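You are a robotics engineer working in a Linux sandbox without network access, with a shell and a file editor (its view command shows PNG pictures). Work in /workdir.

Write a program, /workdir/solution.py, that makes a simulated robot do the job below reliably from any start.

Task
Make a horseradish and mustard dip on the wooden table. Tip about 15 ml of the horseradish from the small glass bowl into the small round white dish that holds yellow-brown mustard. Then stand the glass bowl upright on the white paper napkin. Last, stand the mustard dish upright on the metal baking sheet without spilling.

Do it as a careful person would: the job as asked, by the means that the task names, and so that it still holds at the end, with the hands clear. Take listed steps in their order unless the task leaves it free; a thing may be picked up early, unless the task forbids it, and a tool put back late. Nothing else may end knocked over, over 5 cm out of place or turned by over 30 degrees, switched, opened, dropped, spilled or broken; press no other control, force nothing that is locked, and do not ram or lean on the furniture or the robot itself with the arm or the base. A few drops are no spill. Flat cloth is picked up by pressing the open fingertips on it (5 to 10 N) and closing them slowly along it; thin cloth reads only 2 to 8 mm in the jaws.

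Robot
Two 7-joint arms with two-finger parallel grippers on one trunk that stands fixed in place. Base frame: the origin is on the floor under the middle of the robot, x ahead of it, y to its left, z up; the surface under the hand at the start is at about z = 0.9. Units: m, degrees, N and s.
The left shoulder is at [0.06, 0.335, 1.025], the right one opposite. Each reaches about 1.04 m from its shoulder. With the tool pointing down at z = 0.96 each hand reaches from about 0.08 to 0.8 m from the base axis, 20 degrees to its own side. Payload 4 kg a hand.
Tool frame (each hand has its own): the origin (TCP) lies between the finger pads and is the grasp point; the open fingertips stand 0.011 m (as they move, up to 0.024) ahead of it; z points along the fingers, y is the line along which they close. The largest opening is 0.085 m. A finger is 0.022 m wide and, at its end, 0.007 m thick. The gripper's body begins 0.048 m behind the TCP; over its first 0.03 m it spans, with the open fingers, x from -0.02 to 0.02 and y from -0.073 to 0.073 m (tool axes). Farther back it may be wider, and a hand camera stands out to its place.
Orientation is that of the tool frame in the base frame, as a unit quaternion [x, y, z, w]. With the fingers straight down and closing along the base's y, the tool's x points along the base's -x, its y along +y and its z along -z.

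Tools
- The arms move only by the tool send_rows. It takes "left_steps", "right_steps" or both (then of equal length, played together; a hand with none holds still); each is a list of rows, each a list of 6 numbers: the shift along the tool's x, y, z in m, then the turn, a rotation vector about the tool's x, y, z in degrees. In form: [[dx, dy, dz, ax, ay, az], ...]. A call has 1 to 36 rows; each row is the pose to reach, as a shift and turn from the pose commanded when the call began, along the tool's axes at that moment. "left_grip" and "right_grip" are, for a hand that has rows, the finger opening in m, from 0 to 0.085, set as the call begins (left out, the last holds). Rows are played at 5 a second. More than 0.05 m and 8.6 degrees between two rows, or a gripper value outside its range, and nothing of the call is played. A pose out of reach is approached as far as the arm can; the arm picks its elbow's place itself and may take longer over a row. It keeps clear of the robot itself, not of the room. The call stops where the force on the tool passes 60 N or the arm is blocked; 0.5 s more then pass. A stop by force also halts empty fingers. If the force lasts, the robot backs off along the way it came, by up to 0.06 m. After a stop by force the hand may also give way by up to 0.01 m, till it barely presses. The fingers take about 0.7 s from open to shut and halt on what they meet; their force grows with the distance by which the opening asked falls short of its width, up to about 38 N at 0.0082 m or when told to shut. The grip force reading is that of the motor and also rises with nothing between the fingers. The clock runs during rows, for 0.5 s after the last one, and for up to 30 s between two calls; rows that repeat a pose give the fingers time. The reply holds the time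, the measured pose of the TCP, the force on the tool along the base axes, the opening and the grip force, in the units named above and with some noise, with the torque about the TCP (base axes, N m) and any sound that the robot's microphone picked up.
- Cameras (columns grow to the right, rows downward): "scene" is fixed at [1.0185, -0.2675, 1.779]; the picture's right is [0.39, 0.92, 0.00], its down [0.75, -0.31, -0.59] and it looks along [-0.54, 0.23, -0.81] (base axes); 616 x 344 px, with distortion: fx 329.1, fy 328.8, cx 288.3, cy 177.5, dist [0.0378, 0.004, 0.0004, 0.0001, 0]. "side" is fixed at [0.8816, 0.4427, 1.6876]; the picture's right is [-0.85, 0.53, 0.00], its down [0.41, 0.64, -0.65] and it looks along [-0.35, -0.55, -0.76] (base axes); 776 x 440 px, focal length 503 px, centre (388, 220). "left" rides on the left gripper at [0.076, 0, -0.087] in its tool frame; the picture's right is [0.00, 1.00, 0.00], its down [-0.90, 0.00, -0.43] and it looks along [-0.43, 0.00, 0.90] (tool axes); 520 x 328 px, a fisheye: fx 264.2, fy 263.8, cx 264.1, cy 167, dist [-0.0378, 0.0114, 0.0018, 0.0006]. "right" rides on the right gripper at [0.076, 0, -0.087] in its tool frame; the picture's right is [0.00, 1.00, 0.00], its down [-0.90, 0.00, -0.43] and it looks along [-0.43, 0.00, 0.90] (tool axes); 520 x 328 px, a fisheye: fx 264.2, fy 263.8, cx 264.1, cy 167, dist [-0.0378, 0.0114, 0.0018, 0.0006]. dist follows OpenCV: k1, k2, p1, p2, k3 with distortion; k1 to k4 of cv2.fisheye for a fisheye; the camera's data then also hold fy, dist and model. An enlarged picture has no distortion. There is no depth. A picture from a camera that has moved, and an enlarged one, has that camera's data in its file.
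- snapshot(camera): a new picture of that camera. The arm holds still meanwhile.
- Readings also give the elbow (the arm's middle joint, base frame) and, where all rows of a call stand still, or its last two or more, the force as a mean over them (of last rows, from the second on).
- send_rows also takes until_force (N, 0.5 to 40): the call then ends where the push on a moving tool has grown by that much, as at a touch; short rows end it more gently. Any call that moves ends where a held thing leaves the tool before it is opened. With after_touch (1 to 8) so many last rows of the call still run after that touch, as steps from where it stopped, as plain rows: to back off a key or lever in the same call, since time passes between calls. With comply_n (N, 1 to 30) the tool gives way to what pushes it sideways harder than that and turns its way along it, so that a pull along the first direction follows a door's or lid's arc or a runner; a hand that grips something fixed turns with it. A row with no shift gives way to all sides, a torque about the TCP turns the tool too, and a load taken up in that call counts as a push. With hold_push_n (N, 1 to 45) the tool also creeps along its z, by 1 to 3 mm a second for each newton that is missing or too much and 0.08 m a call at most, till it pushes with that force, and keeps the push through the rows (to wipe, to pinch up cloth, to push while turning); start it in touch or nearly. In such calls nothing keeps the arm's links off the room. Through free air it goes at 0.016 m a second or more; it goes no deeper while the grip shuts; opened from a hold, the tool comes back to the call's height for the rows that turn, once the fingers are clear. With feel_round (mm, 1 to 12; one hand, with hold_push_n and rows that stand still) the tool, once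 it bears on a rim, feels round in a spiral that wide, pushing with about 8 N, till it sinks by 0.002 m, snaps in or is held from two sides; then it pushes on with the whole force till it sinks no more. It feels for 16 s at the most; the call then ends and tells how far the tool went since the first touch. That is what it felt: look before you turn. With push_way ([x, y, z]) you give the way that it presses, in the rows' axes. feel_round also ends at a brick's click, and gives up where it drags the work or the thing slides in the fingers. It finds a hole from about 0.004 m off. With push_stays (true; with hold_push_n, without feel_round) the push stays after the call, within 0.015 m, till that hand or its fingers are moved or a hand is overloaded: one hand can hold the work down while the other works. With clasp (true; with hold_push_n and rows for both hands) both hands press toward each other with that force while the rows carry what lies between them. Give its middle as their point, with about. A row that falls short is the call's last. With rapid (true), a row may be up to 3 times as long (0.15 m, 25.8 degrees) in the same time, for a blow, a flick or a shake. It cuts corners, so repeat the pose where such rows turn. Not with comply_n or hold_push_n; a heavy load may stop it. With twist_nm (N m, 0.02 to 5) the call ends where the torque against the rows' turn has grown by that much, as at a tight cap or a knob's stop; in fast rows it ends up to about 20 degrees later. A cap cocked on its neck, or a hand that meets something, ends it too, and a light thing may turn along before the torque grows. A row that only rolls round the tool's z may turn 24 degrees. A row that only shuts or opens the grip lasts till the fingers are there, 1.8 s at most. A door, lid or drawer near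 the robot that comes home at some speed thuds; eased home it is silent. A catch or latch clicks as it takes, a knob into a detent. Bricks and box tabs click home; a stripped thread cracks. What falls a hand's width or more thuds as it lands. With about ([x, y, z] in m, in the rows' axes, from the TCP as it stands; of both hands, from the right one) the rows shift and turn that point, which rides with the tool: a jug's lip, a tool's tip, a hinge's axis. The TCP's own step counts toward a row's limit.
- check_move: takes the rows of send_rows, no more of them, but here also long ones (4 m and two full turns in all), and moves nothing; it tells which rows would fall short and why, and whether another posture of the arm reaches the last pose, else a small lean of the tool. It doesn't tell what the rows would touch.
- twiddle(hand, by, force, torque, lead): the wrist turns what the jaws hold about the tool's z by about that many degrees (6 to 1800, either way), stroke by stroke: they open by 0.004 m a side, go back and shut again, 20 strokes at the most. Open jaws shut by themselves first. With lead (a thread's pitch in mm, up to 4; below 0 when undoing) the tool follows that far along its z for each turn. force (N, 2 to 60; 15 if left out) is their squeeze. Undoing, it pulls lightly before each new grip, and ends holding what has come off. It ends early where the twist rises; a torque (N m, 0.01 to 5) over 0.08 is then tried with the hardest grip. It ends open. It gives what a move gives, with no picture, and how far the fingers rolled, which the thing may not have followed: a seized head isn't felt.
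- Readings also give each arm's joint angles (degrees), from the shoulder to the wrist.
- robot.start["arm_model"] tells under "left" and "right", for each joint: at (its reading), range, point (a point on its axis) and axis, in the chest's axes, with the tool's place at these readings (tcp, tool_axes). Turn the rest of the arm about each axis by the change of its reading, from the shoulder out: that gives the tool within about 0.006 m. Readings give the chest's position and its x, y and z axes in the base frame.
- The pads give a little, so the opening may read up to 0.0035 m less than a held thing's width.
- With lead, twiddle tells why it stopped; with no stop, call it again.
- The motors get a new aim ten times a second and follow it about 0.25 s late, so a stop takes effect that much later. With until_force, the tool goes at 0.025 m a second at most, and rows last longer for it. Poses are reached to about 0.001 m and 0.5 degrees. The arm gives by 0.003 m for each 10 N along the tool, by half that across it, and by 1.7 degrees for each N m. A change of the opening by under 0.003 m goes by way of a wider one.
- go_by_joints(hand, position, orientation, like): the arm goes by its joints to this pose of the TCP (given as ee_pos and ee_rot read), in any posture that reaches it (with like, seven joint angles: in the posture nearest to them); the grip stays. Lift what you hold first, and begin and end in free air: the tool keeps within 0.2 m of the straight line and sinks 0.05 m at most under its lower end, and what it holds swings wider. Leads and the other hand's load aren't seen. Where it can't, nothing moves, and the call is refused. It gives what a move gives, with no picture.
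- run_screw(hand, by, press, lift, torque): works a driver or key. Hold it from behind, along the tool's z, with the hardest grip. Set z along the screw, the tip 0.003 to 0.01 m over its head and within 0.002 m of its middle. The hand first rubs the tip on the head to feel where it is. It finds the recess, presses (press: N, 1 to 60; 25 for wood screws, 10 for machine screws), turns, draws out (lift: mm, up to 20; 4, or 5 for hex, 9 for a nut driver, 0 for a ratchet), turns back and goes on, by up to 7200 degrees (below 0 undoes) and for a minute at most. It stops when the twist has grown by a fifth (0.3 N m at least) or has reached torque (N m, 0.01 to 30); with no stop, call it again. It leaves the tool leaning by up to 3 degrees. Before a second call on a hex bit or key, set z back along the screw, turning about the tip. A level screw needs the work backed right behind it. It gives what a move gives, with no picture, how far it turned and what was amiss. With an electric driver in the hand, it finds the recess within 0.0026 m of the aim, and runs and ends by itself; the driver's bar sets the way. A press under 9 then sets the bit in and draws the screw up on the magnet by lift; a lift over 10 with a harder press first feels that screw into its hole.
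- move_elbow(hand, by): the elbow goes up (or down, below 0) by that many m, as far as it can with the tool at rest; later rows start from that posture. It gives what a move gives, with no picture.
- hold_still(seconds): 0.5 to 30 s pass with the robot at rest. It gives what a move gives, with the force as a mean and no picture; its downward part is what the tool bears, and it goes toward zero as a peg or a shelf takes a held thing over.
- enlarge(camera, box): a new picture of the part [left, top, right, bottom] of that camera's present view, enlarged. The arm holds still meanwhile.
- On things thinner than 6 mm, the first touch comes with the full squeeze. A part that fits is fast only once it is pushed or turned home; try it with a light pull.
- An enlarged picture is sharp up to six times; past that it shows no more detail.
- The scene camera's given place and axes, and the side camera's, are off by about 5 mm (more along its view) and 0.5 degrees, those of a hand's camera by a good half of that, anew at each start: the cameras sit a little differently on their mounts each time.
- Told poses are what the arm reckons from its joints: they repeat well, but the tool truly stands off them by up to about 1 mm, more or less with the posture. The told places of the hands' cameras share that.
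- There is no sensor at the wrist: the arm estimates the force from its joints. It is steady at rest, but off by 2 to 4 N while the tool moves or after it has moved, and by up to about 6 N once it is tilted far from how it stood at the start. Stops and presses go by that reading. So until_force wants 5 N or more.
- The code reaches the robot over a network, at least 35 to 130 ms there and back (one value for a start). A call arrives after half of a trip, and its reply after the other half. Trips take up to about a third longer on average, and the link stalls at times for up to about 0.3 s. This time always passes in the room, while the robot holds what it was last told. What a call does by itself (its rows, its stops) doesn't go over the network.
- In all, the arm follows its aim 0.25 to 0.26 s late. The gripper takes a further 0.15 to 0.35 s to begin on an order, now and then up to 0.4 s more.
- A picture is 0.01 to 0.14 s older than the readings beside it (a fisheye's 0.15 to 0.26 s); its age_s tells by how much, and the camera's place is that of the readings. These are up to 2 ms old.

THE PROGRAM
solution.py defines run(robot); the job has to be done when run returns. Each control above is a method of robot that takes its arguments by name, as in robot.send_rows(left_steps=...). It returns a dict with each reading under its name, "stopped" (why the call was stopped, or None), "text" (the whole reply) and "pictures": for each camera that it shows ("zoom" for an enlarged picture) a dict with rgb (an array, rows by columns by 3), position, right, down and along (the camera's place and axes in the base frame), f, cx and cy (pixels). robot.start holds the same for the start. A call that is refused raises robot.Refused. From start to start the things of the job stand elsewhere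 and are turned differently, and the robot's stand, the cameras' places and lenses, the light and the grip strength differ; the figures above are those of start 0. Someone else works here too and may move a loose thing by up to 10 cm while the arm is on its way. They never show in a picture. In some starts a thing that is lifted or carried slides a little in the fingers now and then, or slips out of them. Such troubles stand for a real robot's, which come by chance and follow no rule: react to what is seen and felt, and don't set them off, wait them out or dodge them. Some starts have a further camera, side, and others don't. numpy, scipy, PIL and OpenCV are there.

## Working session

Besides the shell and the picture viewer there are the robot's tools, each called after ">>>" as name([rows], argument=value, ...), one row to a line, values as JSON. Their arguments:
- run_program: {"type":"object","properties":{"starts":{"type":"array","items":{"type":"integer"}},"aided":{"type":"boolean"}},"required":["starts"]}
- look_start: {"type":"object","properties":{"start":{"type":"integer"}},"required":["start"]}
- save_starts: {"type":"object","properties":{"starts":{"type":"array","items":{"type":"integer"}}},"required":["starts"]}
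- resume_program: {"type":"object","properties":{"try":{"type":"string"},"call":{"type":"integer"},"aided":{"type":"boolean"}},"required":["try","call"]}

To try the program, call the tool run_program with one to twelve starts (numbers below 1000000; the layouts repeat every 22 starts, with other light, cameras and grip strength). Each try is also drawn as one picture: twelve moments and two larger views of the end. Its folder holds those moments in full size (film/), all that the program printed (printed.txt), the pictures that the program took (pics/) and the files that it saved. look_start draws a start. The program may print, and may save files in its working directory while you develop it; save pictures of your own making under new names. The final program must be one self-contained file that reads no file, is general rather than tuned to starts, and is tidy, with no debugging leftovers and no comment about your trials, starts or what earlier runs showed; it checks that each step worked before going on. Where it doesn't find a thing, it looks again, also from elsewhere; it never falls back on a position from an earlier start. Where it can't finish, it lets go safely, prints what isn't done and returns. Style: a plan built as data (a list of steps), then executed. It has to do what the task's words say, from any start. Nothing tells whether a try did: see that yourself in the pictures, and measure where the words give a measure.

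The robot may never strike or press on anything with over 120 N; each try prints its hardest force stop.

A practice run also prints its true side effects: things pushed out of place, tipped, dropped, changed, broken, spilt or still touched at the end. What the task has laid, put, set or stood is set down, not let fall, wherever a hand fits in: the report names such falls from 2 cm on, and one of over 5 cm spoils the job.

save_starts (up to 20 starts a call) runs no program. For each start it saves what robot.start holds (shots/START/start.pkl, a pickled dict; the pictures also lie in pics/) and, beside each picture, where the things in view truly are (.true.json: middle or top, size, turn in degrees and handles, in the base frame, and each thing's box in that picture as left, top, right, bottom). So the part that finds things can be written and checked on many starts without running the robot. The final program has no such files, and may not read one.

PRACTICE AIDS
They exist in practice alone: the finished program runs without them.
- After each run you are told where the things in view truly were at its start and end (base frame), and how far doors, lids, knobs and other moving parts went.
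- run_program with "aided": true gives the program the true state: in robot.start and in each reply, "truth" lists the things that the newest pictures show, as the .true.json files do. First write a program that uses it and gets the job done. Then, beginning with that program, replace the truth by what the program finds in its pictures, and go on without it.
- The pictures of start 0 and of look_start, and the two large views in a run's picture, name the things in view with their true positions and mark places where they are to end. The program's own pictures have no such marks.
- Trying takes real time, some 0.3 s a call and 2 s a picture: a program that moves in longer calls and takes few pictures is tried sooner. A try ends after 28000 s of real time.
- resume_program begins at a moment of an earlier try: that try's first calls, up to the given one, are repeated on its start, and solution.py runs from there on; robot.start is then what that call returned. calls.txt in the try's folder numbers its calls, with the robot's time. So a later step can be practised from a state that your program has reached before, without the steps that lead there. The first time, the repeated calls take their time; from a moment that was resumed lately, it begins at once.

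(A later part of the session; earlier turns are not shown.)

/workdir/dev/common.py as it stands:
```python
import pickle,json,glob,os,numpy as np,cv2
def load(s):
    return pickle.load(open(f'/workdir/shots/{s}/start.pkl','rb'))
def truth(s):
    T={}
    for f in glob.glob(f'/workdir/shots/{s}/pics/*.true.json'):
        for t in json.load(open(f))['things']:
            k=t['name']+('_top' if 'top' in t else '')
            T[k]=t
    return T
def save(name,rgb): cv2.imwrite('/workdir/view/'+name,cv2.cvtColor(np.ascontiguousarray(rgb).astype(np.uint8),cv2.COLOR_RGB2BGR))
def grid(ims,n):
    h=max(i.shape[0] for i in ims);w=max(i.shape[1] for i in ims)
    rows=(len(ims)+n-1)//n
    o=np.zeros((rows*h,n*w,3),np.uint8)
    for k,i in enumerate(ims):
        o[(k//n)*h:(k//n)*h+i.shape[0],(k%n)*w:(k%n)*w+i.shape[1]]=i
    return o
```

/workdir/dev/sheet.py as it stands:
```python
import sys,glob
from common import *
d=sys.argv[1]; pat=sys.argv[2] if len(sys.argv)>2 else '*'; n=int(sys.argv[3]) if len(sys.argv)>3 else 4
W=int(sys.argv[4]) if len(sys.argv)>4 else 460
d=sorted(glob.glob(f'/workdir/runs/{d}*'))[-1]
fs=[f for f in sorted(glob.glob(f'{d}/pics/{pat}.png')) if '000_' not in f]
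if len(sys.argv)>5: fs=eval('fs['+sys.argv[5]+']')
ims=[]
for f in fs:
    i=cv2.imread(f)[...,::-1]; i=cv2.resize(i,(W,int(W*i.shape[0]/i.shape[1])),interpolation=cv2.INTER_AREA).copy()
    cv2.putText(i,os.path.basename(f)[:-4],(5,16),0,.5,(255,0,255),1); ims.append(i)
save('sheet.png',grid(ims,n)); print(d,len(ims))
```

>>> run_program(starts=[22,1], aided=true)

```text
start 22: the program ran to its end; ended at 195 s after 108 calls; force stops 0; side effects: none; picture: runs/014_start22/film.png
truly, at the start (base frame, m): small glass bowl middle [0.554, -0.06, 0.923], turned 130.0 degrees; mustard dish middle [0.398, -0.035, 0.915], turned 109.0 degrees; paper napkin middle [0.658, 0.218, 0.901], its own corners [[0.569, 0.25, 0.9], [0.65, 0.124, 0.9], [0.65, 0.124, 0.901], [0.569, 0.25, 0.901]], 54% lying open; baking sheet top [0.555, -0.287, 0.904], turned 1.0 degrees; baking sheet middle [0.555, -0.287, 0.909], turned 1.0 degrees; teaspoon middle [0.562, -0.322, 0.911], turned -89.0 degrees; spoon middle [0.667, -0.238, 0.952], turned -88.0 degrees
truly, at the end (base frame, m): small glass bowl middle [0.65, 0.219, 0.924], turned -161.0 degrees; mustard dish middle [0.469, -0.259, 0.919], turned -39.0 degrees; paper napkin middle [0.658, 0.218, 0.901], its own corners [[0.569, 0.25, 0.9], [0.65, 0.124, 0.9], [0.65, 0.124, 0.901], [0.569, 0.25, 0.901]], 54% lying open; baking sheet top [0.558, -0.286, 0.904], turned 1.0 degrees; teaspoon middle [0.566, -0.321, 0.911], turned -88.0 degrees; baking sheet middle [0.558, -0.286, 0.909], turned 1.0 degrees; tongs middle [0.405, 0.855, 0.915], turned -90.0 degrees; small ramekin middle [0.645, 0.725, 0.923], turned -90.0 degrees; whisk middle [0.48, 0.85, 0.927], turned -90.0 degrees; rectangular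 dish middle [0.723, 0.502, 0.934], turned -90.0 degrees
eved [ 0. -1.  1.]
   [29] hold t118 w0.0061 match 0.45 change [-5. -2. -1.] 8 deg, tilt 7 true 5  true-believed [5. 1. 1.]
  t118 rank cost [0.83] n 4 (0.0s)
  t123 carry_on None joints [33.9, 49.2, -37.1, 74.7, 89.5, 38.7, -69.6] off [ 0. -0.  1. -0. -1. -0.  1.] (0.1s)
   [30] hold t123 w0.0061 match 0.51 change [ 5.  2. -0.] 10 deg, tilt 9 true 12  true-believed [-0. -1.  1.]
  t123 sight napkin x1 None (0.7s)
  t123 sight napkin x2 xy [0.66  0.224] yaw 120 score 0.92 err [2. 6.] (1.2s)
   guarded True dz 0.0077 [2.8, 0.4, 4.3]
  t135 set_down  (0.0s)
  t135 sight bowl x1 None (0.1s)
  t135 measure bowl xy [0.6496 0.2205] yaw 0 score 0.70 err [-0.  2.] (0.2s)
  t135 sight napkin x1 xy [0.66 0.22] yaw 120 score 0.55 err [2. 2.] (0.6s)
  t135 rank cost [348.58, 1.29] n 8 (0.0s)
  t144 travel right side 0 [-20.8, 32.2, -32.9, 42.7, 7.3, 108.2, 84.4] (0.0s)
  t144 sight sheet x1 xy [ 0.556 -0.284] yaw 0 score 0.87 err [0. 3.] (1.0s)
  t144 rank cost [3.8, 3.7] n 26 (0.7s)
  t148 travel right side -1 [0.5, 19.1, -52.9, 71.8, 15.4, 94.2, 89.7] (0.0s)
  t150 sight dish x1 xy [ 0.396 -0.032] yaw 0 score 0.70 err [-2.  3.] (0.1s)
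  t150 measure dish xy [ 0.3969 -0.0343] yaw 0 score 0.83 err [-1.  1.] (0.2s)
  t152 sight dish x1 xy [ 0.396 -0.032] yaw 0 score 0.69 err [-2.  3.] (0.1s)
  t152 measure dish xy [ 0.397  -0.0346] yaw 0 score 0.81 err [-1.  0.] (0.1s)
  t154 sight dish x1 xy [ 0.392 -0.032] yaw 0 score 0.71 err [-6.  3.] (0.1s)
  t154 measure dish xy [ 0.3967 -0.0338] yaw 0 score 0.74 err [-1.  1.] (0.2s)
   guarded False dz 0.0002 [0.5, 0.8, 1.7]
   [39] hold t159 w0.0061 match 0.39 change [-0.  0. -0.] 0 deg, tilt 0 true 1  true-believed [-0. -1.  0.]
   [40] hold t161 w0.0061 match 0.41 change [-0. -0.  0.] 0 deg, tilt 0 true 1  true-believed [-0. -0. -0.]
  t161 rank cost [3.4] n 10 (0.0s)
  t170 carry_on None joints [9.5, 20.8, -8.7, 94.7, 5.1, 65.5, -29.9] off [ 0. -0.  1.  0. -1. -0.  1.] (0.1s)
   [41] hold t170 w0.0061 match 0.51 change [ 1.  0. -1.] 3 deg, tilt 3 true 1  true-believed [-1. -0.  1.]
  t170 sight sheet x1 None (1.1s)
  t170 sight sheet x2 xy [ 0.556 -0.284] yaw 0 score 0.95 err [0. 3.] (1.9s)
   guarded True dz 0.0085 [-1.3, -0.7, 1.0]
  t183 set_down  (0.0s)
  t183 sight dish x1 None (0.0s)
  t183 measure dish xy [ 0.4701 -0.2598] yaw 0 score 0.81 err [ 3. -1.] (0.1s)
  t183 sight sheet x1 xy [ 0.556 -0.288] yaw 0 score 0.62 err [ 0. -1.] (1.1s)
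  t195 travel right side 0 [-10.5, 16.2, 60.3, 80.9, -31.1, 109.6, 136.2] (0.0s)

start 1: the program ran to its end; ended at 240 s after 142 calls; force stops 0; side effects: none; picture: runs/014_start1/film.png
truly, at the start (base frame, m): small glass bowl middle [0.701, 0.089, 0.923], turned -52.0 degrees; mustard dish middle [0.63, -0.045, 0.915], turned -83.0 degrees; paper napkin middle [0.658, 0.268, 0.901], its own corners [[0.569, 0.3, 0.9], [0.65, 0.174, 0.9], [0.65, 0.174, 0.901], [0.569, 0.3, 0.901]], 54% lying open; baking sheet top [0.555, -0.277, 0.904], turned 1.0 degrees; baking sheet middle [0.555, -0.277, 0.909], turned 1.0 degrees; teaspoon middle [0.562, -0.312, 0.911], turned -89.0 degrees; spoon middle [0.667, -0.228, 0.951], turned -88.0 degrees
truly, at the end (base frame, m): small glass bowl middle [0.661, 0.262, 0.924], turned -53.0 degrees; mustard dish middle [0.47, -0.307, 0.919], turned -136.0 degrees; paper napkin middle [0.658, 0.268, 0.901], its own corners [[0.569, 0.3, 0.9], [0.65, 0.174, 0.9], [0.65, 0.174, 0.901], [0.569, 0.3, 0.901]], 54% lying open; baking sheet top [0.556, -0.277, 0.904], turned 1.0 degrees; teaspoon middle [0.563, -0.312, 0.911], turned -89.0 degrees; baking sheet middle [0.556, -0.277, 0.909], turned 1.0 degrees; rectangular dish middle [0.723, 0.552, 0.934], turned -90.0 degrees
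rue 4  true-believed [-3.  1. -3.]
  t164 rank cost [0.05] n 6 (0.0s)
  t168 carry_on None joints [-28.8, 49.8, -35.7, 58.3, -11.0, 70.8, 66.3] off [ 0.  0.  0. -0. -0.  0.  0.] (0.1s)
   [41] hold t168 w0.0035 match 0.54 change [-0. -0.  0.] 0 deg, tilt 0 true 2  true-believed [-3.  0. -4.]
  t168 sight napkin x1 None (0.6s)
  t168 sight napkin x2 xy [0.66  0.268] yaw 120 score 0.77 err [2. 0.] (1.2s)
   guarded True dz 0.0118 [0.2, 1.1, 0.9]
  t178 set_down  (0.0s)
  t178 sight bowl x1 None (0.1s)
  t178 measure bowl xy [0.6597 0.2627] yaw 0 score 0.67 err [-1.  1.] (0.2s)
  t178 sight napkin x1 None (0.7s)
  t178 sight napkin x2 xy [0.656 0.272] yaw 120 score 0.89 err [-2.  4.] (1.2s)
  t178 rank cost [333.1, 1.12] n 8 (0.0s)
  t186 travel left side 0 [-93.2, 19.6, -57.1, 78.0, -7.7, 98.5, 105.9] (0.0s)
  t190 travel right side 0 [-20.8, 31.0, -32.5, 44.6, 6.6, 107.0, 84.3] (0.0s)
  t190 sight sheet x1 xy [ 0.548 -0.276] yaw 0 score 0.97 err [-8.  1.] (1.1s)
  t190 rank cost [4.15, 4.12] n 36 (0.7s)
  t199 travel right side -1 [7.4, 22.9, -46.0, 73.3, 34.4, 65.9, -34.3] (0.0s)
  t201 sight dish x1 xy [ 0.628 -0.044] yaw 0 score 0.65 err [-2.  1.] (0.0s)
  t201 measure dish xy [ 0.6271 -0.0459] yaw 0 score 0.64 err [-3. -1.] (0.1s)
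  t202 sight dish x1 xy [ 0.628 -0.04 ] yaw 0 score 0.66 err [-2.  5.] (0.0s)
  t202 measure dish xy [ 0.6241 -0.0423] yaw 0 score 0.63 err [-6.  3.] (0.1s)
  t204 sight dish x1 xy [ 0.632 -0.04 ] yaw 0 score 0.56 err [2. 5.] (0.0s)
  t204 measure dish xy [ 0.6277 -0.042 ] yaw 0 score 0.58 err [-2.  3.] (0.1s)
   guarded False dz -0.0002 [-1.8, -3.2, -1.4]
   [52] hold t209 w0.0066 match 0.59 change [-0.  0. -0.] 0 deg, tilt 0 true 3  true-believed [-5. -1.  2.]
   [53] hold t211 w0.0066 match 0.60 change [ 0. -0.  1.] 0 deg, tilt 0 true 3  true-believed [-5.  0.  1.]
  t211 rank cost [3.81] n 11 (0.0s)
  t216 carry_on None joints [12.9, 15.4, -17.7, 111.4, 43.3, 53.2, -95.4] off [ 1. -0.  1. -0. -1. -0.  1.] (0.1s)
   [54] hold t216 w0.0063 match 0.52 change [-2.  0. -2.] 4 deg, tilt 4 true 5  true-believed [-5. -1.  3.]
  t216 sight sheet x1 xy [ 0.556 -0.272] yaw 0 score 0.85 err [0. 5.] (1.2s)
   guarded True dz 0.0071 [0.8, -2.0, -0.5]
  t227 set_down  (0.0s)
  t227 sight dish x1 None (0.0s)
  t227 measure dish xy [ 0.4709 -0.3044] yaw 0 score 0.76 err [1. 3.] (0.1s)
  t227 sight sheet x1 xy [ 0.556 -0.272] yaw 0 score 0.93 err [0. 5.] (1.1s)
  t240 travel right side 0 [-92.7, 19.3, -56.3, 78.1, -7.8, 98.5, 106.1] (0.0s)
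```

View /workdir/runs/014_start1/film.png

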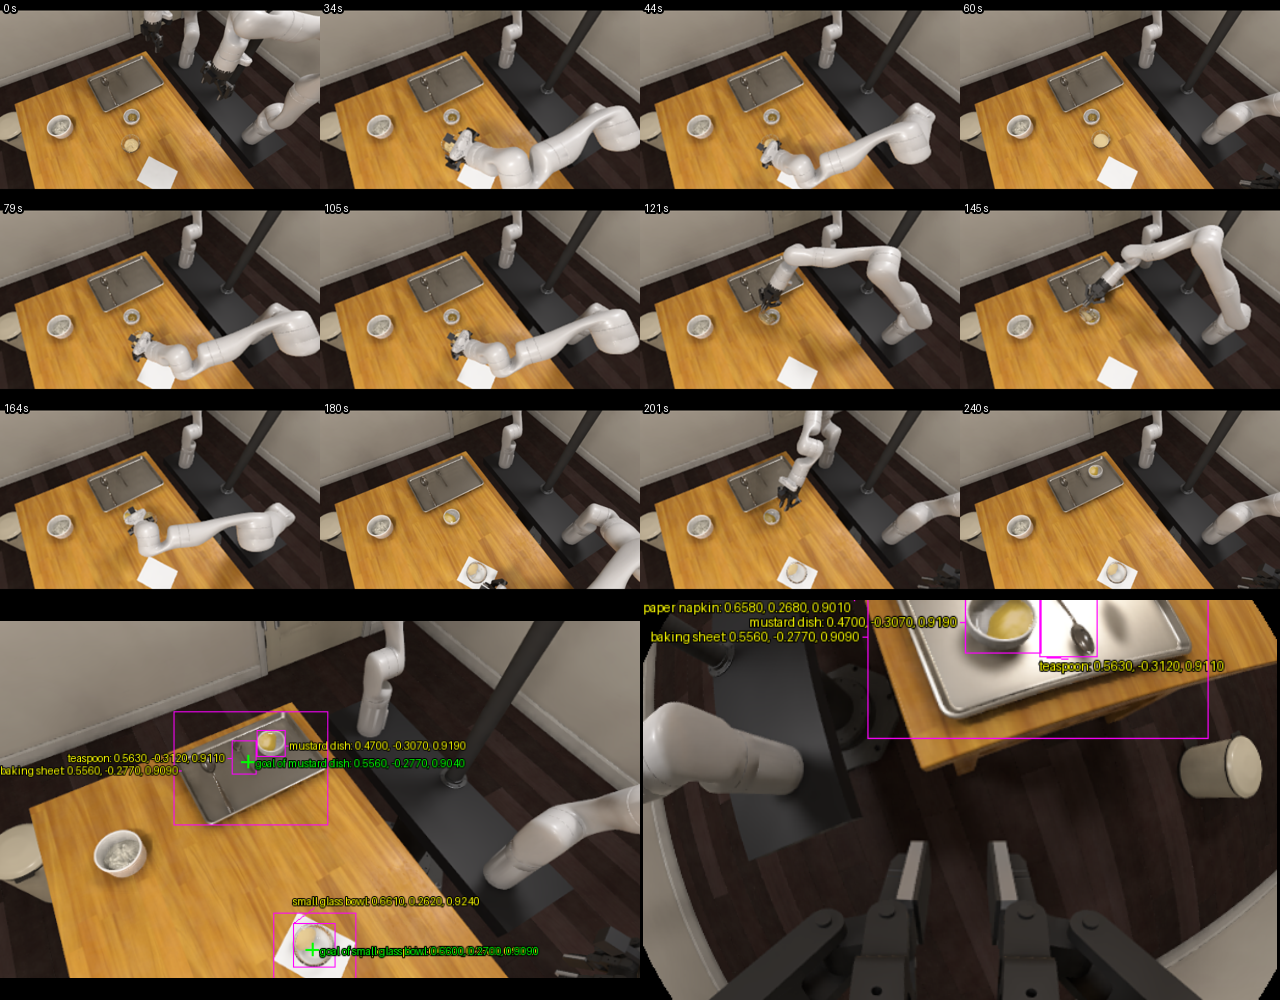

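```bash
cd /workdir; head -62 runs/014_start22/printed.txt | cut -c1-170; echo; head -90 runs/014_start1/printed.txt| cut -c1-170
```

```text
  t3 travel left side 0 [-11.6, 15.6, 58.2, 81.1, -30.5, 108.9, 135.6] (0.0s)
  t7 travel right side 0 [-9.7, 16.5, 61.8, 81.1, -31.4, 109.8, 137.2] (0.0s)
  t7 sight bowl x6 xy [ 0.556 -0.06 ] yaw 0 score 1.08 err [2. 0.] (0.8s)
  t7 sight dish x6 xy [ 0.396 -0.036] yaw 0 score 1.00 err [-2. -1.] (0.3s)
  t7 sight napkin x6 xy [0.656 0.224] yaw 120 score 0.93 err [-2.  6.] (4.1s)
  t7 sight sheet x6 xy [ 0.56  -0.284] yaw 0 score 0.90 err [4. 3.] (6.5s)
  t7 rank cost [3.58, 1.93] n 15 (9.2s)
  t40 travel right side -1 [40.9, 33.8, -35.1, 60.4, 59.2, 99.0, -83.4] (0.0s)
  t42 sight bowl x1 xy [ 0.552 -0.064] yaw 0 score 1.09 err [-2. -4.] (0.1s)
  t42 measure bowl xy [ 0.5556 -0.0601] yaw 0 score 0.67 err [ 2. -0.] (0.3s)
  t44 sight bowl x1 xy [ 0.552 -0.06 ] yaw 0 score 1.09 err [-2.  0.] (0.2s)
  t44 measure bowl xy [ 0.5557 -0.0599] yaw 0 score 0.69 err [2. 0.] (0.3s)
  t46 sight bowl x1 None (0.1s)
  t46 measure bowl xy [ 0.5569 -0.0592] yaw 0 score 0.56 err [3. 1.] (0.2s)
   guarded False dz 0.0002 [1.8, 0.2, 2.8]
   [5] hold t51 w0.0061 match 0.59 change [0. 0. 0.] 0 deg, tilt 1 true 2  true-believed [-2. -0.  0.]
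   [6] hold t53 w0.0061 match 0.55 change [-1.  0. -3.] 1 deg, tilt 1 true 1  true-believed [-0. -2.  2.]
  t53 rank cost [1.5] n 11 (0.5s)
  t58 carry_on (array([-0., -0.]), 140, 0) joints [53.3, 37.8, -36.0, 86.6, 56.5, 91.3, -118.3] off [-0.  1. -1. -0.  0.  1.  0.] (0.6s)
   [7] hold t58 w0.0061 match 0.52 change [1. 0. 0.] 0 deg, tilt 0 true 1  true-believed [-1. -2.  1.]
   [8] hold t63 w0.0061 match 0.48 change [-0. -0.  0.] 0 deg, tilt 72 true 71  true-believed [-2. -1.  1.]
  t63 sight dish x1 xy [ 0.404 -0.036] yaw 0 score 0.86 err [ 6. -1.] (0.1s)
  t63 measure dish xy [ 0.4008 -0.034 ] yaw 0 score 0.61 err [3. 1.] (0.1s)
   [9] hold t65 w0.0061 match 0.48 change [1. 0. 1.] 2 deg, tilt 74 true 75  true-believed [-2. -2.  1.]
   [10] hold t68 w0.0061 match 0.44 change [-2. -1.  0.] 2 deg, tilt 78 true 81  true-believed [-1. -1.  0.]
   [11] hold t70 w0.0061 match 0.44 change [ 1.  1. -2.] 1 deg, tilt 83 true 87  true-believed [-2. -1.  1.]
   [12] hold t72 w0.0061 match 0.44 change [-0.  0. -0.] 0 deg, tilt 85 true 89  true-believed [-2. -1.  2.]
   [13] hold t74 w0.0061 match 0.43 change [-2. -1.  1.] 15 deg, tilt 100 true 90  true-believed [1. 0. 0.]
   [14] hold t78 w0.0061 match 0.47 change [1. 0. 1.] 6 deg, tilt 82 true 77  true-believed [-0. -1. -1.]
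   [15] hold t81 w0.0061 match 0.45 change [-1. -0. -1.] 2 deg, tilt 90 true 83  true-believed [ 0. -0.  1.]
   [16] hold t82 w0.0061 match 0.46 change [-1.  0. -1.] 2 deg, tilt 87 true 83  true-believed [ 1. -0.  2.]
   [17] hold t84 w0.0061 match 0.46 change [1. 0. 1.] 0 deg, tilt 90 true 85  true-believed [ 0. -1.  1.]
   [18] hold t85 w0.0061 match 0.44 change [ 0. -0.  1.] 2 deg, tilt 93 true 86  true-believed [ 1. -1. -0.]
   [19] hold t87 w0.0061 match 0.47 change [ 0.  0. -0.] 0 deg, tilt 92 true 85  true-believed [ 0. -0.  1.]
   [20] hold t89 w0.0061 match 0.44 change [-0. -0.  0.] 0 deg, tilt 92 true 85  true-believed [1. 0. 0.]
   [21] hold t90 w0.0061 match 0.44 change [-0. -0.  0.] 1 deg, tilt 95 true 87  true-believed [ 1.  0. -0.]
   [22] hold t92 w0.0061 match 0.46 change [ 0.  0. -1.] 5 deg, tilt 90 true 87  true-believed [ 0. -0.  1.]
   [23] hold t94 w0.0061 match 0.37 change [-0. -0.  1.] 18 deg, tilt 112 true 92  true-believed [ 1. -0. -1.]
   [24] hold t99 w0.0061 match 0.35 change [2. 0. 1.] 0 deg, tilt 98 true 78  true-believed [-2. -1. -1.]
   [25] hold t100 w0.0061 match 0.35 change [-3. -0. -4.] 16 deg, tilt 83 true 78  true-believed [ 1. -0.  3.]
   [26] hold t105 w0.0061 match 0.37 change [2. 0. 3.] 7 deg, tilt 93 true 94  true-believed [-1. -1.  0.]
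   [27] hold t108 w0.0061 match 0.38 change [-0. -0.  1.] 6 deg, tilt 106 true 102  true-believed [ 0. -1. -1.]
   [28] hold t113 w0.0061 match 0.45 change [-0.  0. -2.] 0 deg, tilt 72 true 67  true-believed [ 0. -1.  1.]
   [29] hold t118 w0.0061 match 0.45 change [-5. -2. -1.] 8 deg, tilt 7 true 5  true-believed [5. 1. 1.]
  t118 rank cost [0.83] n 4 (0.0s)
  t123 carry_on None joints [33.9, 49.2, -37.1, 74.7, 89.5, 38.7, -69.6] off [ 0. -0.  1. -0. -1. -0.  1.] (0.1s)
   [30] hold t123 w0.0061 match 0.51 change [ 5.  2. -0.] 10 deg, tilt 9 true 12  true-believed [-0. -1.  1.]
  t123 sight napkin x1 None (0.7s)
  t123 sight napkin x2 xy [0.66  0.224] yaw 120 score 0.92 err [2. 6.] (1.2s)
   guarded True dz 0.0077 [2.8, 0.4, 4.3]
  t135 set_down  (0.0s)
  t135 sight bowl x1 None (0.1s)
  t135 measure bowl xy [0.6496 0.2205] yaw 0 score 0.70 err [-0.  2.] (0.2s)
  t135 sight napkin x1 xy [0.66 0.22] yaw 120 score 0.55 err [2. 2.] (0.6s)
  t135 rank cost [348.58, 1.29] n 8 (0.0s)
  t144 travel right side 0 [-20.8, 32.2, -32.9, 42.7, 7.3, 108.2, 84.4] (0.0s)
  t144 sight sheet x1 xy [ 0.556 -0.284] yaw 0 score 0.87 err [0. 3.] (1.0s)
  t144 rank cost [3.8, 3.7] n 26 (0.7s)
  t148 travel right side -1 [0.5, 19.1, -52.9, 71.8, 15.4, 94.2, 89.7] (0.0s)
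  t150 sight dish x1 xy [ 0.396 -0.032] yaw 0 score 0.70 err [-2.  3.] (0.1s)
  t150 measure dish xy [ 0.3969 -0.0343] yaw 0 score 0.83 err [-1.  1.] (0.2s)
  t152 sight dish x1 xy [ 0.396 -0.032] yaw 0 score 0.69 err [-2.  3.] (0.1s)

  t4 travel left side 0 [-9.8, 16.4, 61.6, 81.2, -31.3, 109.7, 137.0] (0.0s)
  t7 travel right side 0 [-93.1, 19.4, -56.9, 78.0, -7.7, 98.5, 106.1] (0.0s)
  t7 sight bowl x6 xy [0.7   0.092] yaw 0 score 1.08 err [-1.  3.] (0.8s)
  t7 sight dish x6 xy [ 0.628 -0.032] yaw 0 score 0.99 err [-2. 13.] (0.3s)
  t7 sight napkin x6 xy [0.66  0.264] yaw 120 score 0.97 err [ 2. -4.] (4.0s)
  t7 sight sheet x6 xy [ 0.556 -0.28 ] yaw 0 score 0.89 err [ 0. -3.] (6.8s)
  t7 rank cost [1.13, 1.27] n 26 (9.4s)
  t34 travel left side -1 [-13.8, 42.6, -28.7, 42.7, -18.4, 80.9, 51.3] (0.0s)
  t36 sight bowl x1 xy [0.704 0.084] yaw 0 score 1.09 err [ 3. -5.] (0.1s)
  t36 measure bowl xy [0.6999 0.0896] yaw 0 score 0.65 err [-1.  1.] (0.2s)
  t37 sight bowl x1 xy [0.704 0.084] yaw 0 score 1.09 err [ 3. -5.] (0.1s)
  t37 measure bowl xy [0.6998 0.0888] yaw 0 score 0.68 err [-1. -0.] (0.2s)
  t39 sight bowl x1 None (0.1s)
  t39 measure bowl xy [0.7006 0.0883] yaw 0 score 0.60 err [-0. -1.] (0.2s)
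   guarded False dz 0.0004 [0.4, -0.1, 0.6]
   [5] hold t44 w0.0056 match 0.58 change [ 0.  0. -0.] 0 deg, tilt 1 true 1  true-believed [-1. -2. -0.]
   [6] hold t47 w0.0035 match 0.26 change [ 0. -0.  2.] 8 deg, tilt 8 true 12  true-believed [ -0.  -3. -25.]
  t47 rank cost [1.94] n 8 (0.6s)
  t60 travel left side 0 [-93.2, 19.4, -57.0, 78.1, -7.7, 98.6, 106.0] (0.0s)
  t60 sight bowl x2 xy [0.644 0.1  ] yaw 0 score 1.09 err [-5.  6.] (0.3s)
tip about 15 ml of horseradish into the mustard dish: the bowl slipped out of the fingers
  t60 rank cost [1.1, 1.2] n 21 (9.4s)
  t74 travel left side -1 [-21.3, 34.7, -34.2, 58.6, -19.1, 74.8, 53.8] (0.0s)
  t76 sight bowl x1 xy [0.648 0.088] yaw 0 score 1.09 err [-1. -6.] (0.1s)
  t76 measure bowl xy [0.648  0.0949] yaw 0 score 0.68 err [-1.  1.] (0.2s)
  t77 sight bowl x1 xy [0.64  0.092] yaw 0 score 1.09 err [-9. -2.] (0.1s)
  t77 measure bowl xy [0.6479 0.0946] yaw 0 score 0.67 err [-1.  1.] (0.2s)
  t79 sight bowl x1 None (0.1s)
  t79 measure bowl xy [0.6483 0.0932] yaw 0 score 0.61 err [-1. -1.] (0.2s)
   guarded False dz 0.0006 [0.5, 0.8, 1.0]
   [12] hold t84 w0.0059 match 0.63 change [ 0. -0. -0.] 0 deg, tilt 0 true 1  true-believed [-1. -1. -1.]
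tip about 15 ml of horseradish into the mustard dish: the left arm didn't get through: stopped in row 2 (left hand): the held thing left the tool; the commanded pose is n
  t87 rank cost [1.02, 1.21] n 22 (9.3s)
  t100 travel left side -1 [-20.4, 34.7, -33.3, 58.5, -19.9, 74.1, 53.7] (0.0s)
  t102 sight bowl x1 xy [0.644 0.088] yaw 0 score 1.09 err [-6.  1.] (0.1s)
  t102 measure bowl xy [0.6484 0.0888] yaw 0 score 0.71 err [-2.  2.] (0.2s)
  t103 sight bowl x1 xy [0.648 0.084] yaw 0 score 1.09 err [-2. -3.] (0.1s)
  t103 measure bowl xy [0.6477 0.0864] yaw 0 score 0.66 err [-2. -1.] (0.2s)
  t105 sight bowl x1 None (0.1s)
  t105 measure bowl xy [0.6492 0.0868] yaw 0 score 0.58 err [-1. -0.] (0.2s)
   guarded False dz 0.0009 [-0.4, 0.2, 1.7]
   [16] hold t110 w0.0059 match 0.62 change [ 0. -0. -0.] 0 deg, tilt 0 true 1  true-believed [-1. -2. -1.]
   [17] hold t112 w0.0046 match 0.56 change [  0.   2. -10.] 0 deg, tilt 1 true 1  true-believed [-1. -1. -1.]
  t112 rank cost [1.2] n 8 (0.5s)
  t115 carry_on (array([-0.0672,  0.0434]), 10, -60) joints [-8.5, 51.4, -37.2, 57.1, -12.4, 75.2, 73.1] off [ 0. -0.  0.  0.  0.  0. -0.] (0.6s)
   [18] hold t115 w0.0046 match 0.58 change [ 0.  0. -0.] 0 deg, tilt 0 true 2  true-believed [-2. -1. -1.]
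   [19] hold t121 w0.0046 match 0.61 change [ 2. -0.  5.] 1 deg, tilt 71 true 72  true-believed [-4.  0. -4.]
  t121 sight dish x1 xy [ 0.628 -0.044] yaw 0 score 0.78 err [-2.  1.] (0.0s)
  t121 measure dish xy [ 0.6302 -0.0436] yaw 0 score 0.64 err [0. 1.] (0.1s)
   [20] hold t123 w0.0046 match 0.60 change [-0.  0. -1.] 2 deg, tilt 78 true 77  true-believed [-3.  1. -3.]
   [21] hold t125 w0.0038 match 0.54 change [-0. -0.  0.] 1 deg, tilt 79 true 79  true-believed [-3.  1. -3.]
   [22] hold t127 w0.0046 match 0.53 change [-1. -1.  2.] 3 deg, tilt 81 true 82  true-believed [-3.  1. -4.]
   [23] hold t129 w0.0046 match 0.51 change [ 1.  0. -1.] 3 deg, tilt 82 true 86  true-believed [-4.  1. -4.]
   [24] hold t131 w0.0046 match 0.51 change [-0. -0.  0.] 0 deg, tilt 87 true 90  true-believed [-4.  1. -4.]
   [25] hold t132 w0.0046 match 0.49 change [1. 0. 0.] 0 deg, tilt 87 true 90  true-believed [-4.  1. -4.]
   [26] hold t134 w0.0046 match 0.51 change [-0. -0. -0.] 0 deg, tilt 88 true 91  true-believed [-4.  1. -4.]
   [27] hold t136 w0.0046 match 0.42 change [ 2.  1. -1.] 4 deg, tilt 86 true 92  true-believed [-6.  0. -3.]
   [28] hold t138 w0.0046 match 0.40 change [ 0. -0.  0.] 0 deg, tilt 90 true 97  true-believed [-6.  0. -3.]
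   [29] hold t139 w0.0046 match 0.47 change [-2. -1.  1.] 3 deg, tilt 94 true 97  true-believed [-5.  2. -4.]
   [30] hold t141 w0.0046 match 0.50 change [-1. -0.  1.] 2 deg, tilt 95 true 96  true-believed [-4.  2. -4.]
   [31] hold t143 w0.0046 match 0.45 change [-0. -0. -0.] 0 deg, tilt 93 true 94  true-believed [-3.  1. -5.]
   [32] hold t144 w0.0046 match 0.47 change [ 1.  1. -1.] 1 deg, tilt 95 true 95  true-believed [-5.  1. -3.]
   [33] hold t145 w0.0046 match 0.51 change [-1. -1.  1.] 1 deg, tilt 94 true 95  true-believed [-4.  2. -4.]
   [34] hold t147 w0.0046 match 0.54 change [0. 0. 0.] 0 deg, tilt 96 true 97  true-believed [-4.  1. -4.]
   [35] hold t148 w0.0046 match 0.54 change [-0. -0. -0.] 1 deg, tilt 96 true 98  true-believed [-4.  2. -4.]
   [36] hold t150 w0.0046 match 0.54 change [1. 0. 1.] 1 deg, tilt 99 true 100  true-believed [-4.  1. -5.]
   [37] hold t151 w0.0046 match 0.51 change [-1.  0. -1.] 4 deg, tilt 95 true 99  true-believed [-4.  1. -4.]
   [38] hold t153 w0.0046 match 0.54 change [1. 0. 1.] 4 deg, tilt 104 true 104  true-believed [-4.  1. -5.]
   [39] hold t158 w0.0046 match 0.59 change [-0.  0. -0.] 4 deg, tilt 68 true 72  true-believed [-5.  2. -5.]
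   [40] hold t164 w0.0035 match 0.52 change [-4. -1. -5.] 3 deg, tilt 4 true 4  true-believed [-3.  1. -3.]
  t164 rank cost [0.05] n 6 (0.0s)
  t168 carry_on None joints [-28.8, 49.8, -35.7, 58.3, -11.0, 70.8, 66.3] off [ 0.  0.  0. -0. -0.  0.  0.] (0.1s)
   [41] hold t168 w0.0035 match 0.54 change [-0. -0.  0.] 0 deg, tilt 0 true 2  true-believed [-3.  0. -4.]
  t168 sight napkin x1 None (0.6s)
  t168 sight napkin x2 xy [0.66  0.268] yaw 120 score 0.77 err [2. 0.] (1.2s)
   guarded True dz 0.0118 [0.2, 1.1, 0.9]
  t178 set_down  (0.0s)
  t178 sight bowl x1 None (0.1s)
  t178 measure bowl xy [0.6597 0.2627] yaw 0 score 0.67 err [-1.  1.] (0.2s)
  t178 sight napkin x1 None (0.7s)
  t178 sight napkin x2 xy [0.656 0.272] yaw 120 score 0.89 err [-2.  4.] (1.2s)
  t178 rank cost [333.1, 1.12] n 8 (0.0s)
  t186 travel left side 0 [-93.2, 19.6, -57.1, 78.0, -7.7, 98.5, 105.9] (0.0s)
  t190 travel right side 0 [-20.8, 31.0, -32.5, 44.6, 6.6, 107.0, 84.3] (0.0s)
  t190 sight sheet x1 xy [ 0.548 -0.276] yaw 0 score 0.97 err [-8.  1.] (1.1s)
  t190 rank cost [4.15, 4.12] n 36 (0.7s)
  t199 travel right side -1 [7.4, 22.9, -46.0, 73.3, 34.4, 65.9, -34.3] (0.0s)
  t201 sight dish x1 xy [ 0.628 -0.044] yaw 0 score 0.65 err [-2.  1.] (0.0s)
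  t201 measure dish xy [ 0.6271 -0.0459] yaw 0 score 0.64 err [-3. -1.] (0.1s)
  t202 sight dish x1 xy [ 0.628 -0.04 ] yaw 0 score 0.66 err [-2.  5.] (0.0s)
```

```bash
cd /workdir/dev; cat > lg.py <<'E'
import sys
from common import *
d=sorted(glob.glob(f'/workdir/runs/{sys.argv[1]}*'))[-1]
L=pickle.load(open(d+'/log.pkl','rb'))
for i,l in enumerate(L):
    if l['hold']:
        h=l['hold'][1]; r=l['read']; t=l['truth'].get(l['hold'][0],{})
        print(i,r['time_s'],r[h+'_width'],r[h+'_grasp_force'],r[h+'_ee_pos'],t.get('centre'),t.get('tilt'),t.get('yaw'),r[h+'_ft_force'])
E
python lg.py 014_start22 | sed -n '1,4p;26,32p'; python lg.py 014_start1;  cat ../runs/014_start1/calls.txt | sed -n '8,50p' | cut -c1-200; python sheet.py 014_start1 '*_left' 4 480 '0:16'
```

```text
5 51.0 0.0061 28.1 [0.5654, -0.0157, 0.9526] [0.558, -0.06, 0.924] 2 135.0 [1.4, -1.6, 3.3]
6 53.2 0.0061 27.6 [0.566, -0.0161, 0.9903] [0.559, -0.059, 0.96] 1 136.0 [0.5, 0.3, 1.5]
7 58.2 0.0061 27.7 [0.3663, 0.0415, 0.9918] [0.36, -0.002, 0.962] 1 136.0 [2.8, -0.1, 1.1]
8 62.8 0.0061 28.3 [0.4064, 0.0062, 1.0112] [0.366, -0.009, 0.979] 71 129.0 [-0.5, -1.1, -1.5]
30 122.8 0.0061 28.0 [0.6127, 0.2442, 0.9874] [0.652, 0.22, 0.96] 12 -163.0 [2.1, -1.5, 0.4]
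31 122.8 0.0061 28.0 [0.6127, 0.2442, 0.9874] [0.652, 0.22, 0.96] 12 -163.0 [2.1, -1.5, 0.4]
32 122.8 0.0061 28.0 [0.6127, 0.2442, 0.9874] [0.652, 0.221, 0.96] 12 -163.0 [2.1, -1.5, 0.4]
39 159.1 0.0061 27.9 [0.3709, -0.0647, 0.9388] [0.396, -0.034, 0.916] 1 112.0 [0.5, 0.6, 1.9]
40 161.3 0.0061 28.5 [0.3707, -0.0648, 0.9769] [0.396, -0.034, 0.954] 1 112.0 [0.0, -1.1, 1.7]
41 170.4 0.0061 29.1 [0.4733, -0.2207, 0.9759] [0.467, -0.26, 0.953] 1 -38.0 [0.4, -0.7, 0.7]
42 170.4 0.0061 29.1 [0.4733, -0.2207, 0.9759] [0.467, -0.26, 0.953] 1 -38.0 [0.4, -0.7, 0.7]
5 44.3 0.0056 39.6 [0.7355, 0.1159, 0.9522] [0.703, 0.088, 0.923] 1 -49.0 [0.0, -0.2, 0.8]
6 47.2 0.0035 36.5 [0.7357, 0.117, 0.9912] [0.706, 0.087, 0.939] 12 -47.0 [0.2, -1.0, -0.4]
12 84.2 0.0059 39.7 [0.683, 0.1215, 0.9523] [0.65, 0.093, 0.923] 1 -59.0 [0.5, 1.1, 0.9]
16 110.0 0.0059 40.1 [0.6841, 0.1143, 0.9525] [0.651, 0.086, 0.923] 1 -57.0 [0.1, 0.5, 1.9]
17 112.1 0.0046 36.8 [0.6847, 0.1138, 0.9902] [0.649, 0.085, 0.95] 1 -59.0 [0.1, -0.2, -1.9]
18 115.4 0.0046 37.5 [0.6233, 0.0643, 1.0003] [0.578, 0.057, 0.96] 2 -89.0 [1.0, -0.4, -1.2]
19 120.9 0.0046 37.6 [0.645, -0.0715, 1.0128] [0.667, -0.026, 0.979] 72 -118.0 [-0.2, 0.6, -1.3]
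20 123.4 0.0046 37.4 [0.6473, -0.0827, 1.0081] [0.672, -0.036, 0.978] 77 -109.0 [-0.5, 1.5, -1.7]
21 125.1 0.0038 37.6 [0.6424, -0.0825, 1.0106] [0.668, -0.036, 0.981] 79 -104.0 [0.0, 0.5, -1.4]
22 127.2 0.0046 38.0 [0.6378, -0.0844, 1.009] [0.665, -0.038, 0.981] 82 -95.0 [0.1, -0.1, -0.8]
23 129.1 0.0046 37.7 [0.6381, -0.0837, 1.0084] [0.666, -0.036, 0.983] 86 -86.0 [-0.3, 0.1, -1.5]
24 131.2 0.0046 37.7 [0.6365, -0.0849, 1.0049] [0.665, -0.036, 0.983] 90 -75.0 [0.3, 1.4, -1.8]
25 132.5 0.0046 37.7 [0.6351, -0.0852, 1.0066] [0.664, -0.036, 0.984] 90 -74.0 [0.5, 1.1, -2.5]
26 134.0 0.0046 37.5 [0.6351, -0.0853, 1.0051] [0.665, -0.037, 0.983] 91 -72.0 [0.4, 0.7, -1.7]
27 135.5 0.0046 37.6 [0.6334, -0.0857, 1.0048] [0.663, -0.037, 0.984] 92 -69.0 [-0.1, 0.3, -1.6]
28 137.8 0.0046 37.7 [0.6317, -0.088, 1.0005] [0.662, -0.038, 0.983] 97 -57.0 [0.9, 1.2, -1.7]
29 139.1 0.0046 37.3 [0.631, -0.0877, 1.0003] [0.661, -0.037, 0.983] 97 -56.0 [0.8, 0.5, -1.4]
30 140.8 0.0046 37.3 [0.63, -0.0865, 1.0048] [0.66, -0.037, 0.986] 96 -61.0 [-0.3, 1.3, -1.2]
31 142.6 0.0046 37.6 [0.6297, -0.0853, 1.0066] [0.661, -0.037, 0.987] 94 -66.0 [-0.5, 0.8, -1.8]
32 144.1 0.0046 37.0 [0.6296, -0.0854, 1.0055] [0.661, -0.037, 0.986] 95 -64.0 [-0.9, 0.2, -1.8]
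33 145.4 0.0046 37.1 [0.6263, -0.0867, 1.0061] [0.658, -0.038, 0.987] 95 -63.0 [-0.8, 0.7, -1.4]
34 146.9 0.0046 37.4 [0.627, -0.0856, 1.0058] [0.659, -0.037, 0.988] 97 -60.0 [-1.4, 0.5, -1.9]
35 148.4 0.0046 37.4 [0.6255, -0.0859, 1.0054] [0.658, -0.037, 0.988] 98 -57.0 [-0.6, 0.7, -0.9]
36 149.9 0.0046 36.9 [0.6241, -0.0871, 1.0046] [0.656, -0.038, 0.989] 100 -52.0 [-0.4, 1.3, -1.4]
37 151.2 0.0046 37.1 [0.6248, -0.0858, 1.0056] [0.657, -0.037, 0.989] 99 -54.0 [-1.2, 0.3, -1.6]
38 153.3 0.0046 37.5 [0.6227, -0.0879, 1.0016] [0.655, -0.038, 0.99] 104 -43.0 [-0.6, 1.6, -1.1]
39 158.0 0.0046 37.1 [0.6535, -0.0808, 1.0077] [0.674, -0.034, 0.974] 72 -113.0 [-1.0, -0.5, -0.8]
40 163.7 0.0035 36.6 [0.6253, 0.0465, 1.0016] [0.578, 0.04, 0.96] 4 -83.0 [1.2, -0.6, -1.2]
41 167.9 0.0035 36.8 [0.6971, 0.2934, 0.9979] [0.661, 0.262, 0.956] 2 -53.0 [-1.0, -1.2, -0.3]
42 167.9 0.0035 36.8 [0.6971, 0.2934, 0.9979] [0.661, 0.262, 0.956] 2 -53.0 [-1.0, -1.2, -0.3]
43 167.9 0.0035 36.8 [0.6971, 0.2934, 0.9979] [0.661, 0.262, 0.956] 2 -53.0 [-1.0, -1.2, -0.3]
52 208.9 0.0066 41.3 [0.6123, -0.0054, 0.9403] [0.633, -0.04, 0.917] 3 -77.0 [-2.2, -2.8, -1.8]
53 211.0 0.0066 40.9 [0.6123, -0.0055, 0.9784] [0.633, -0.041, 0.955] 3 -77.0 [-2.3, -4.1, -1.9]
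54 216.2 0.0063 40.6 [0.4892, -0.2721, 0.9782] [0.47, -0.308, 0.955] 5 -136.0 [-0.1, -2.1, -3.0]
8 37.3 s send_rows
9 37.4 s snapshot
10 39.1 s send_rows
11 39.2 s snapshot
12 40.6 s send_rows
13 42.9 s send_rows
14 44.3 s send_rows
15 44.4 s snapshot
16 47.2 s send_rows
17 47.2 s snapshot
18 48.0 s check_move
19 50.9 s send_rows
20 53.6 s send_rows
21 55.1 s send_rows
22 59.9 s go_by_joints
23 60.0 s snapshot
24 60.1 s snapshot
25 73.7 s go_by_joints
26 75.7 s send_rows
27 75.7 s snapshot
28 77.1 s send_rows
29 77.2 s snapshot
30 79.0 s send_rows
31 79.1 s snapshot
32 80.5 s send_rows
33 82.8 s send_rows
34 84.2 s send_rows
35 84.3 s snapshot
36 86.3 s send_rows
37 87.1 s send_rows
38 98.4 s send_rows
39 99.5 s go_by_joints
40 101.5 s send_rows
41 101.6 s snapshot
42 102.9 s send_rows
43 103.0 s snapshot
44 104.8 s send_rows
45 104.9 s snapshot
46 106.3 s send_rows
47 108.6 s send_rows
48 110.0 s send_rows
49 110.0 s snapshot
50 112.1 s send_rows
/workdir/runs/014_start1 16
```

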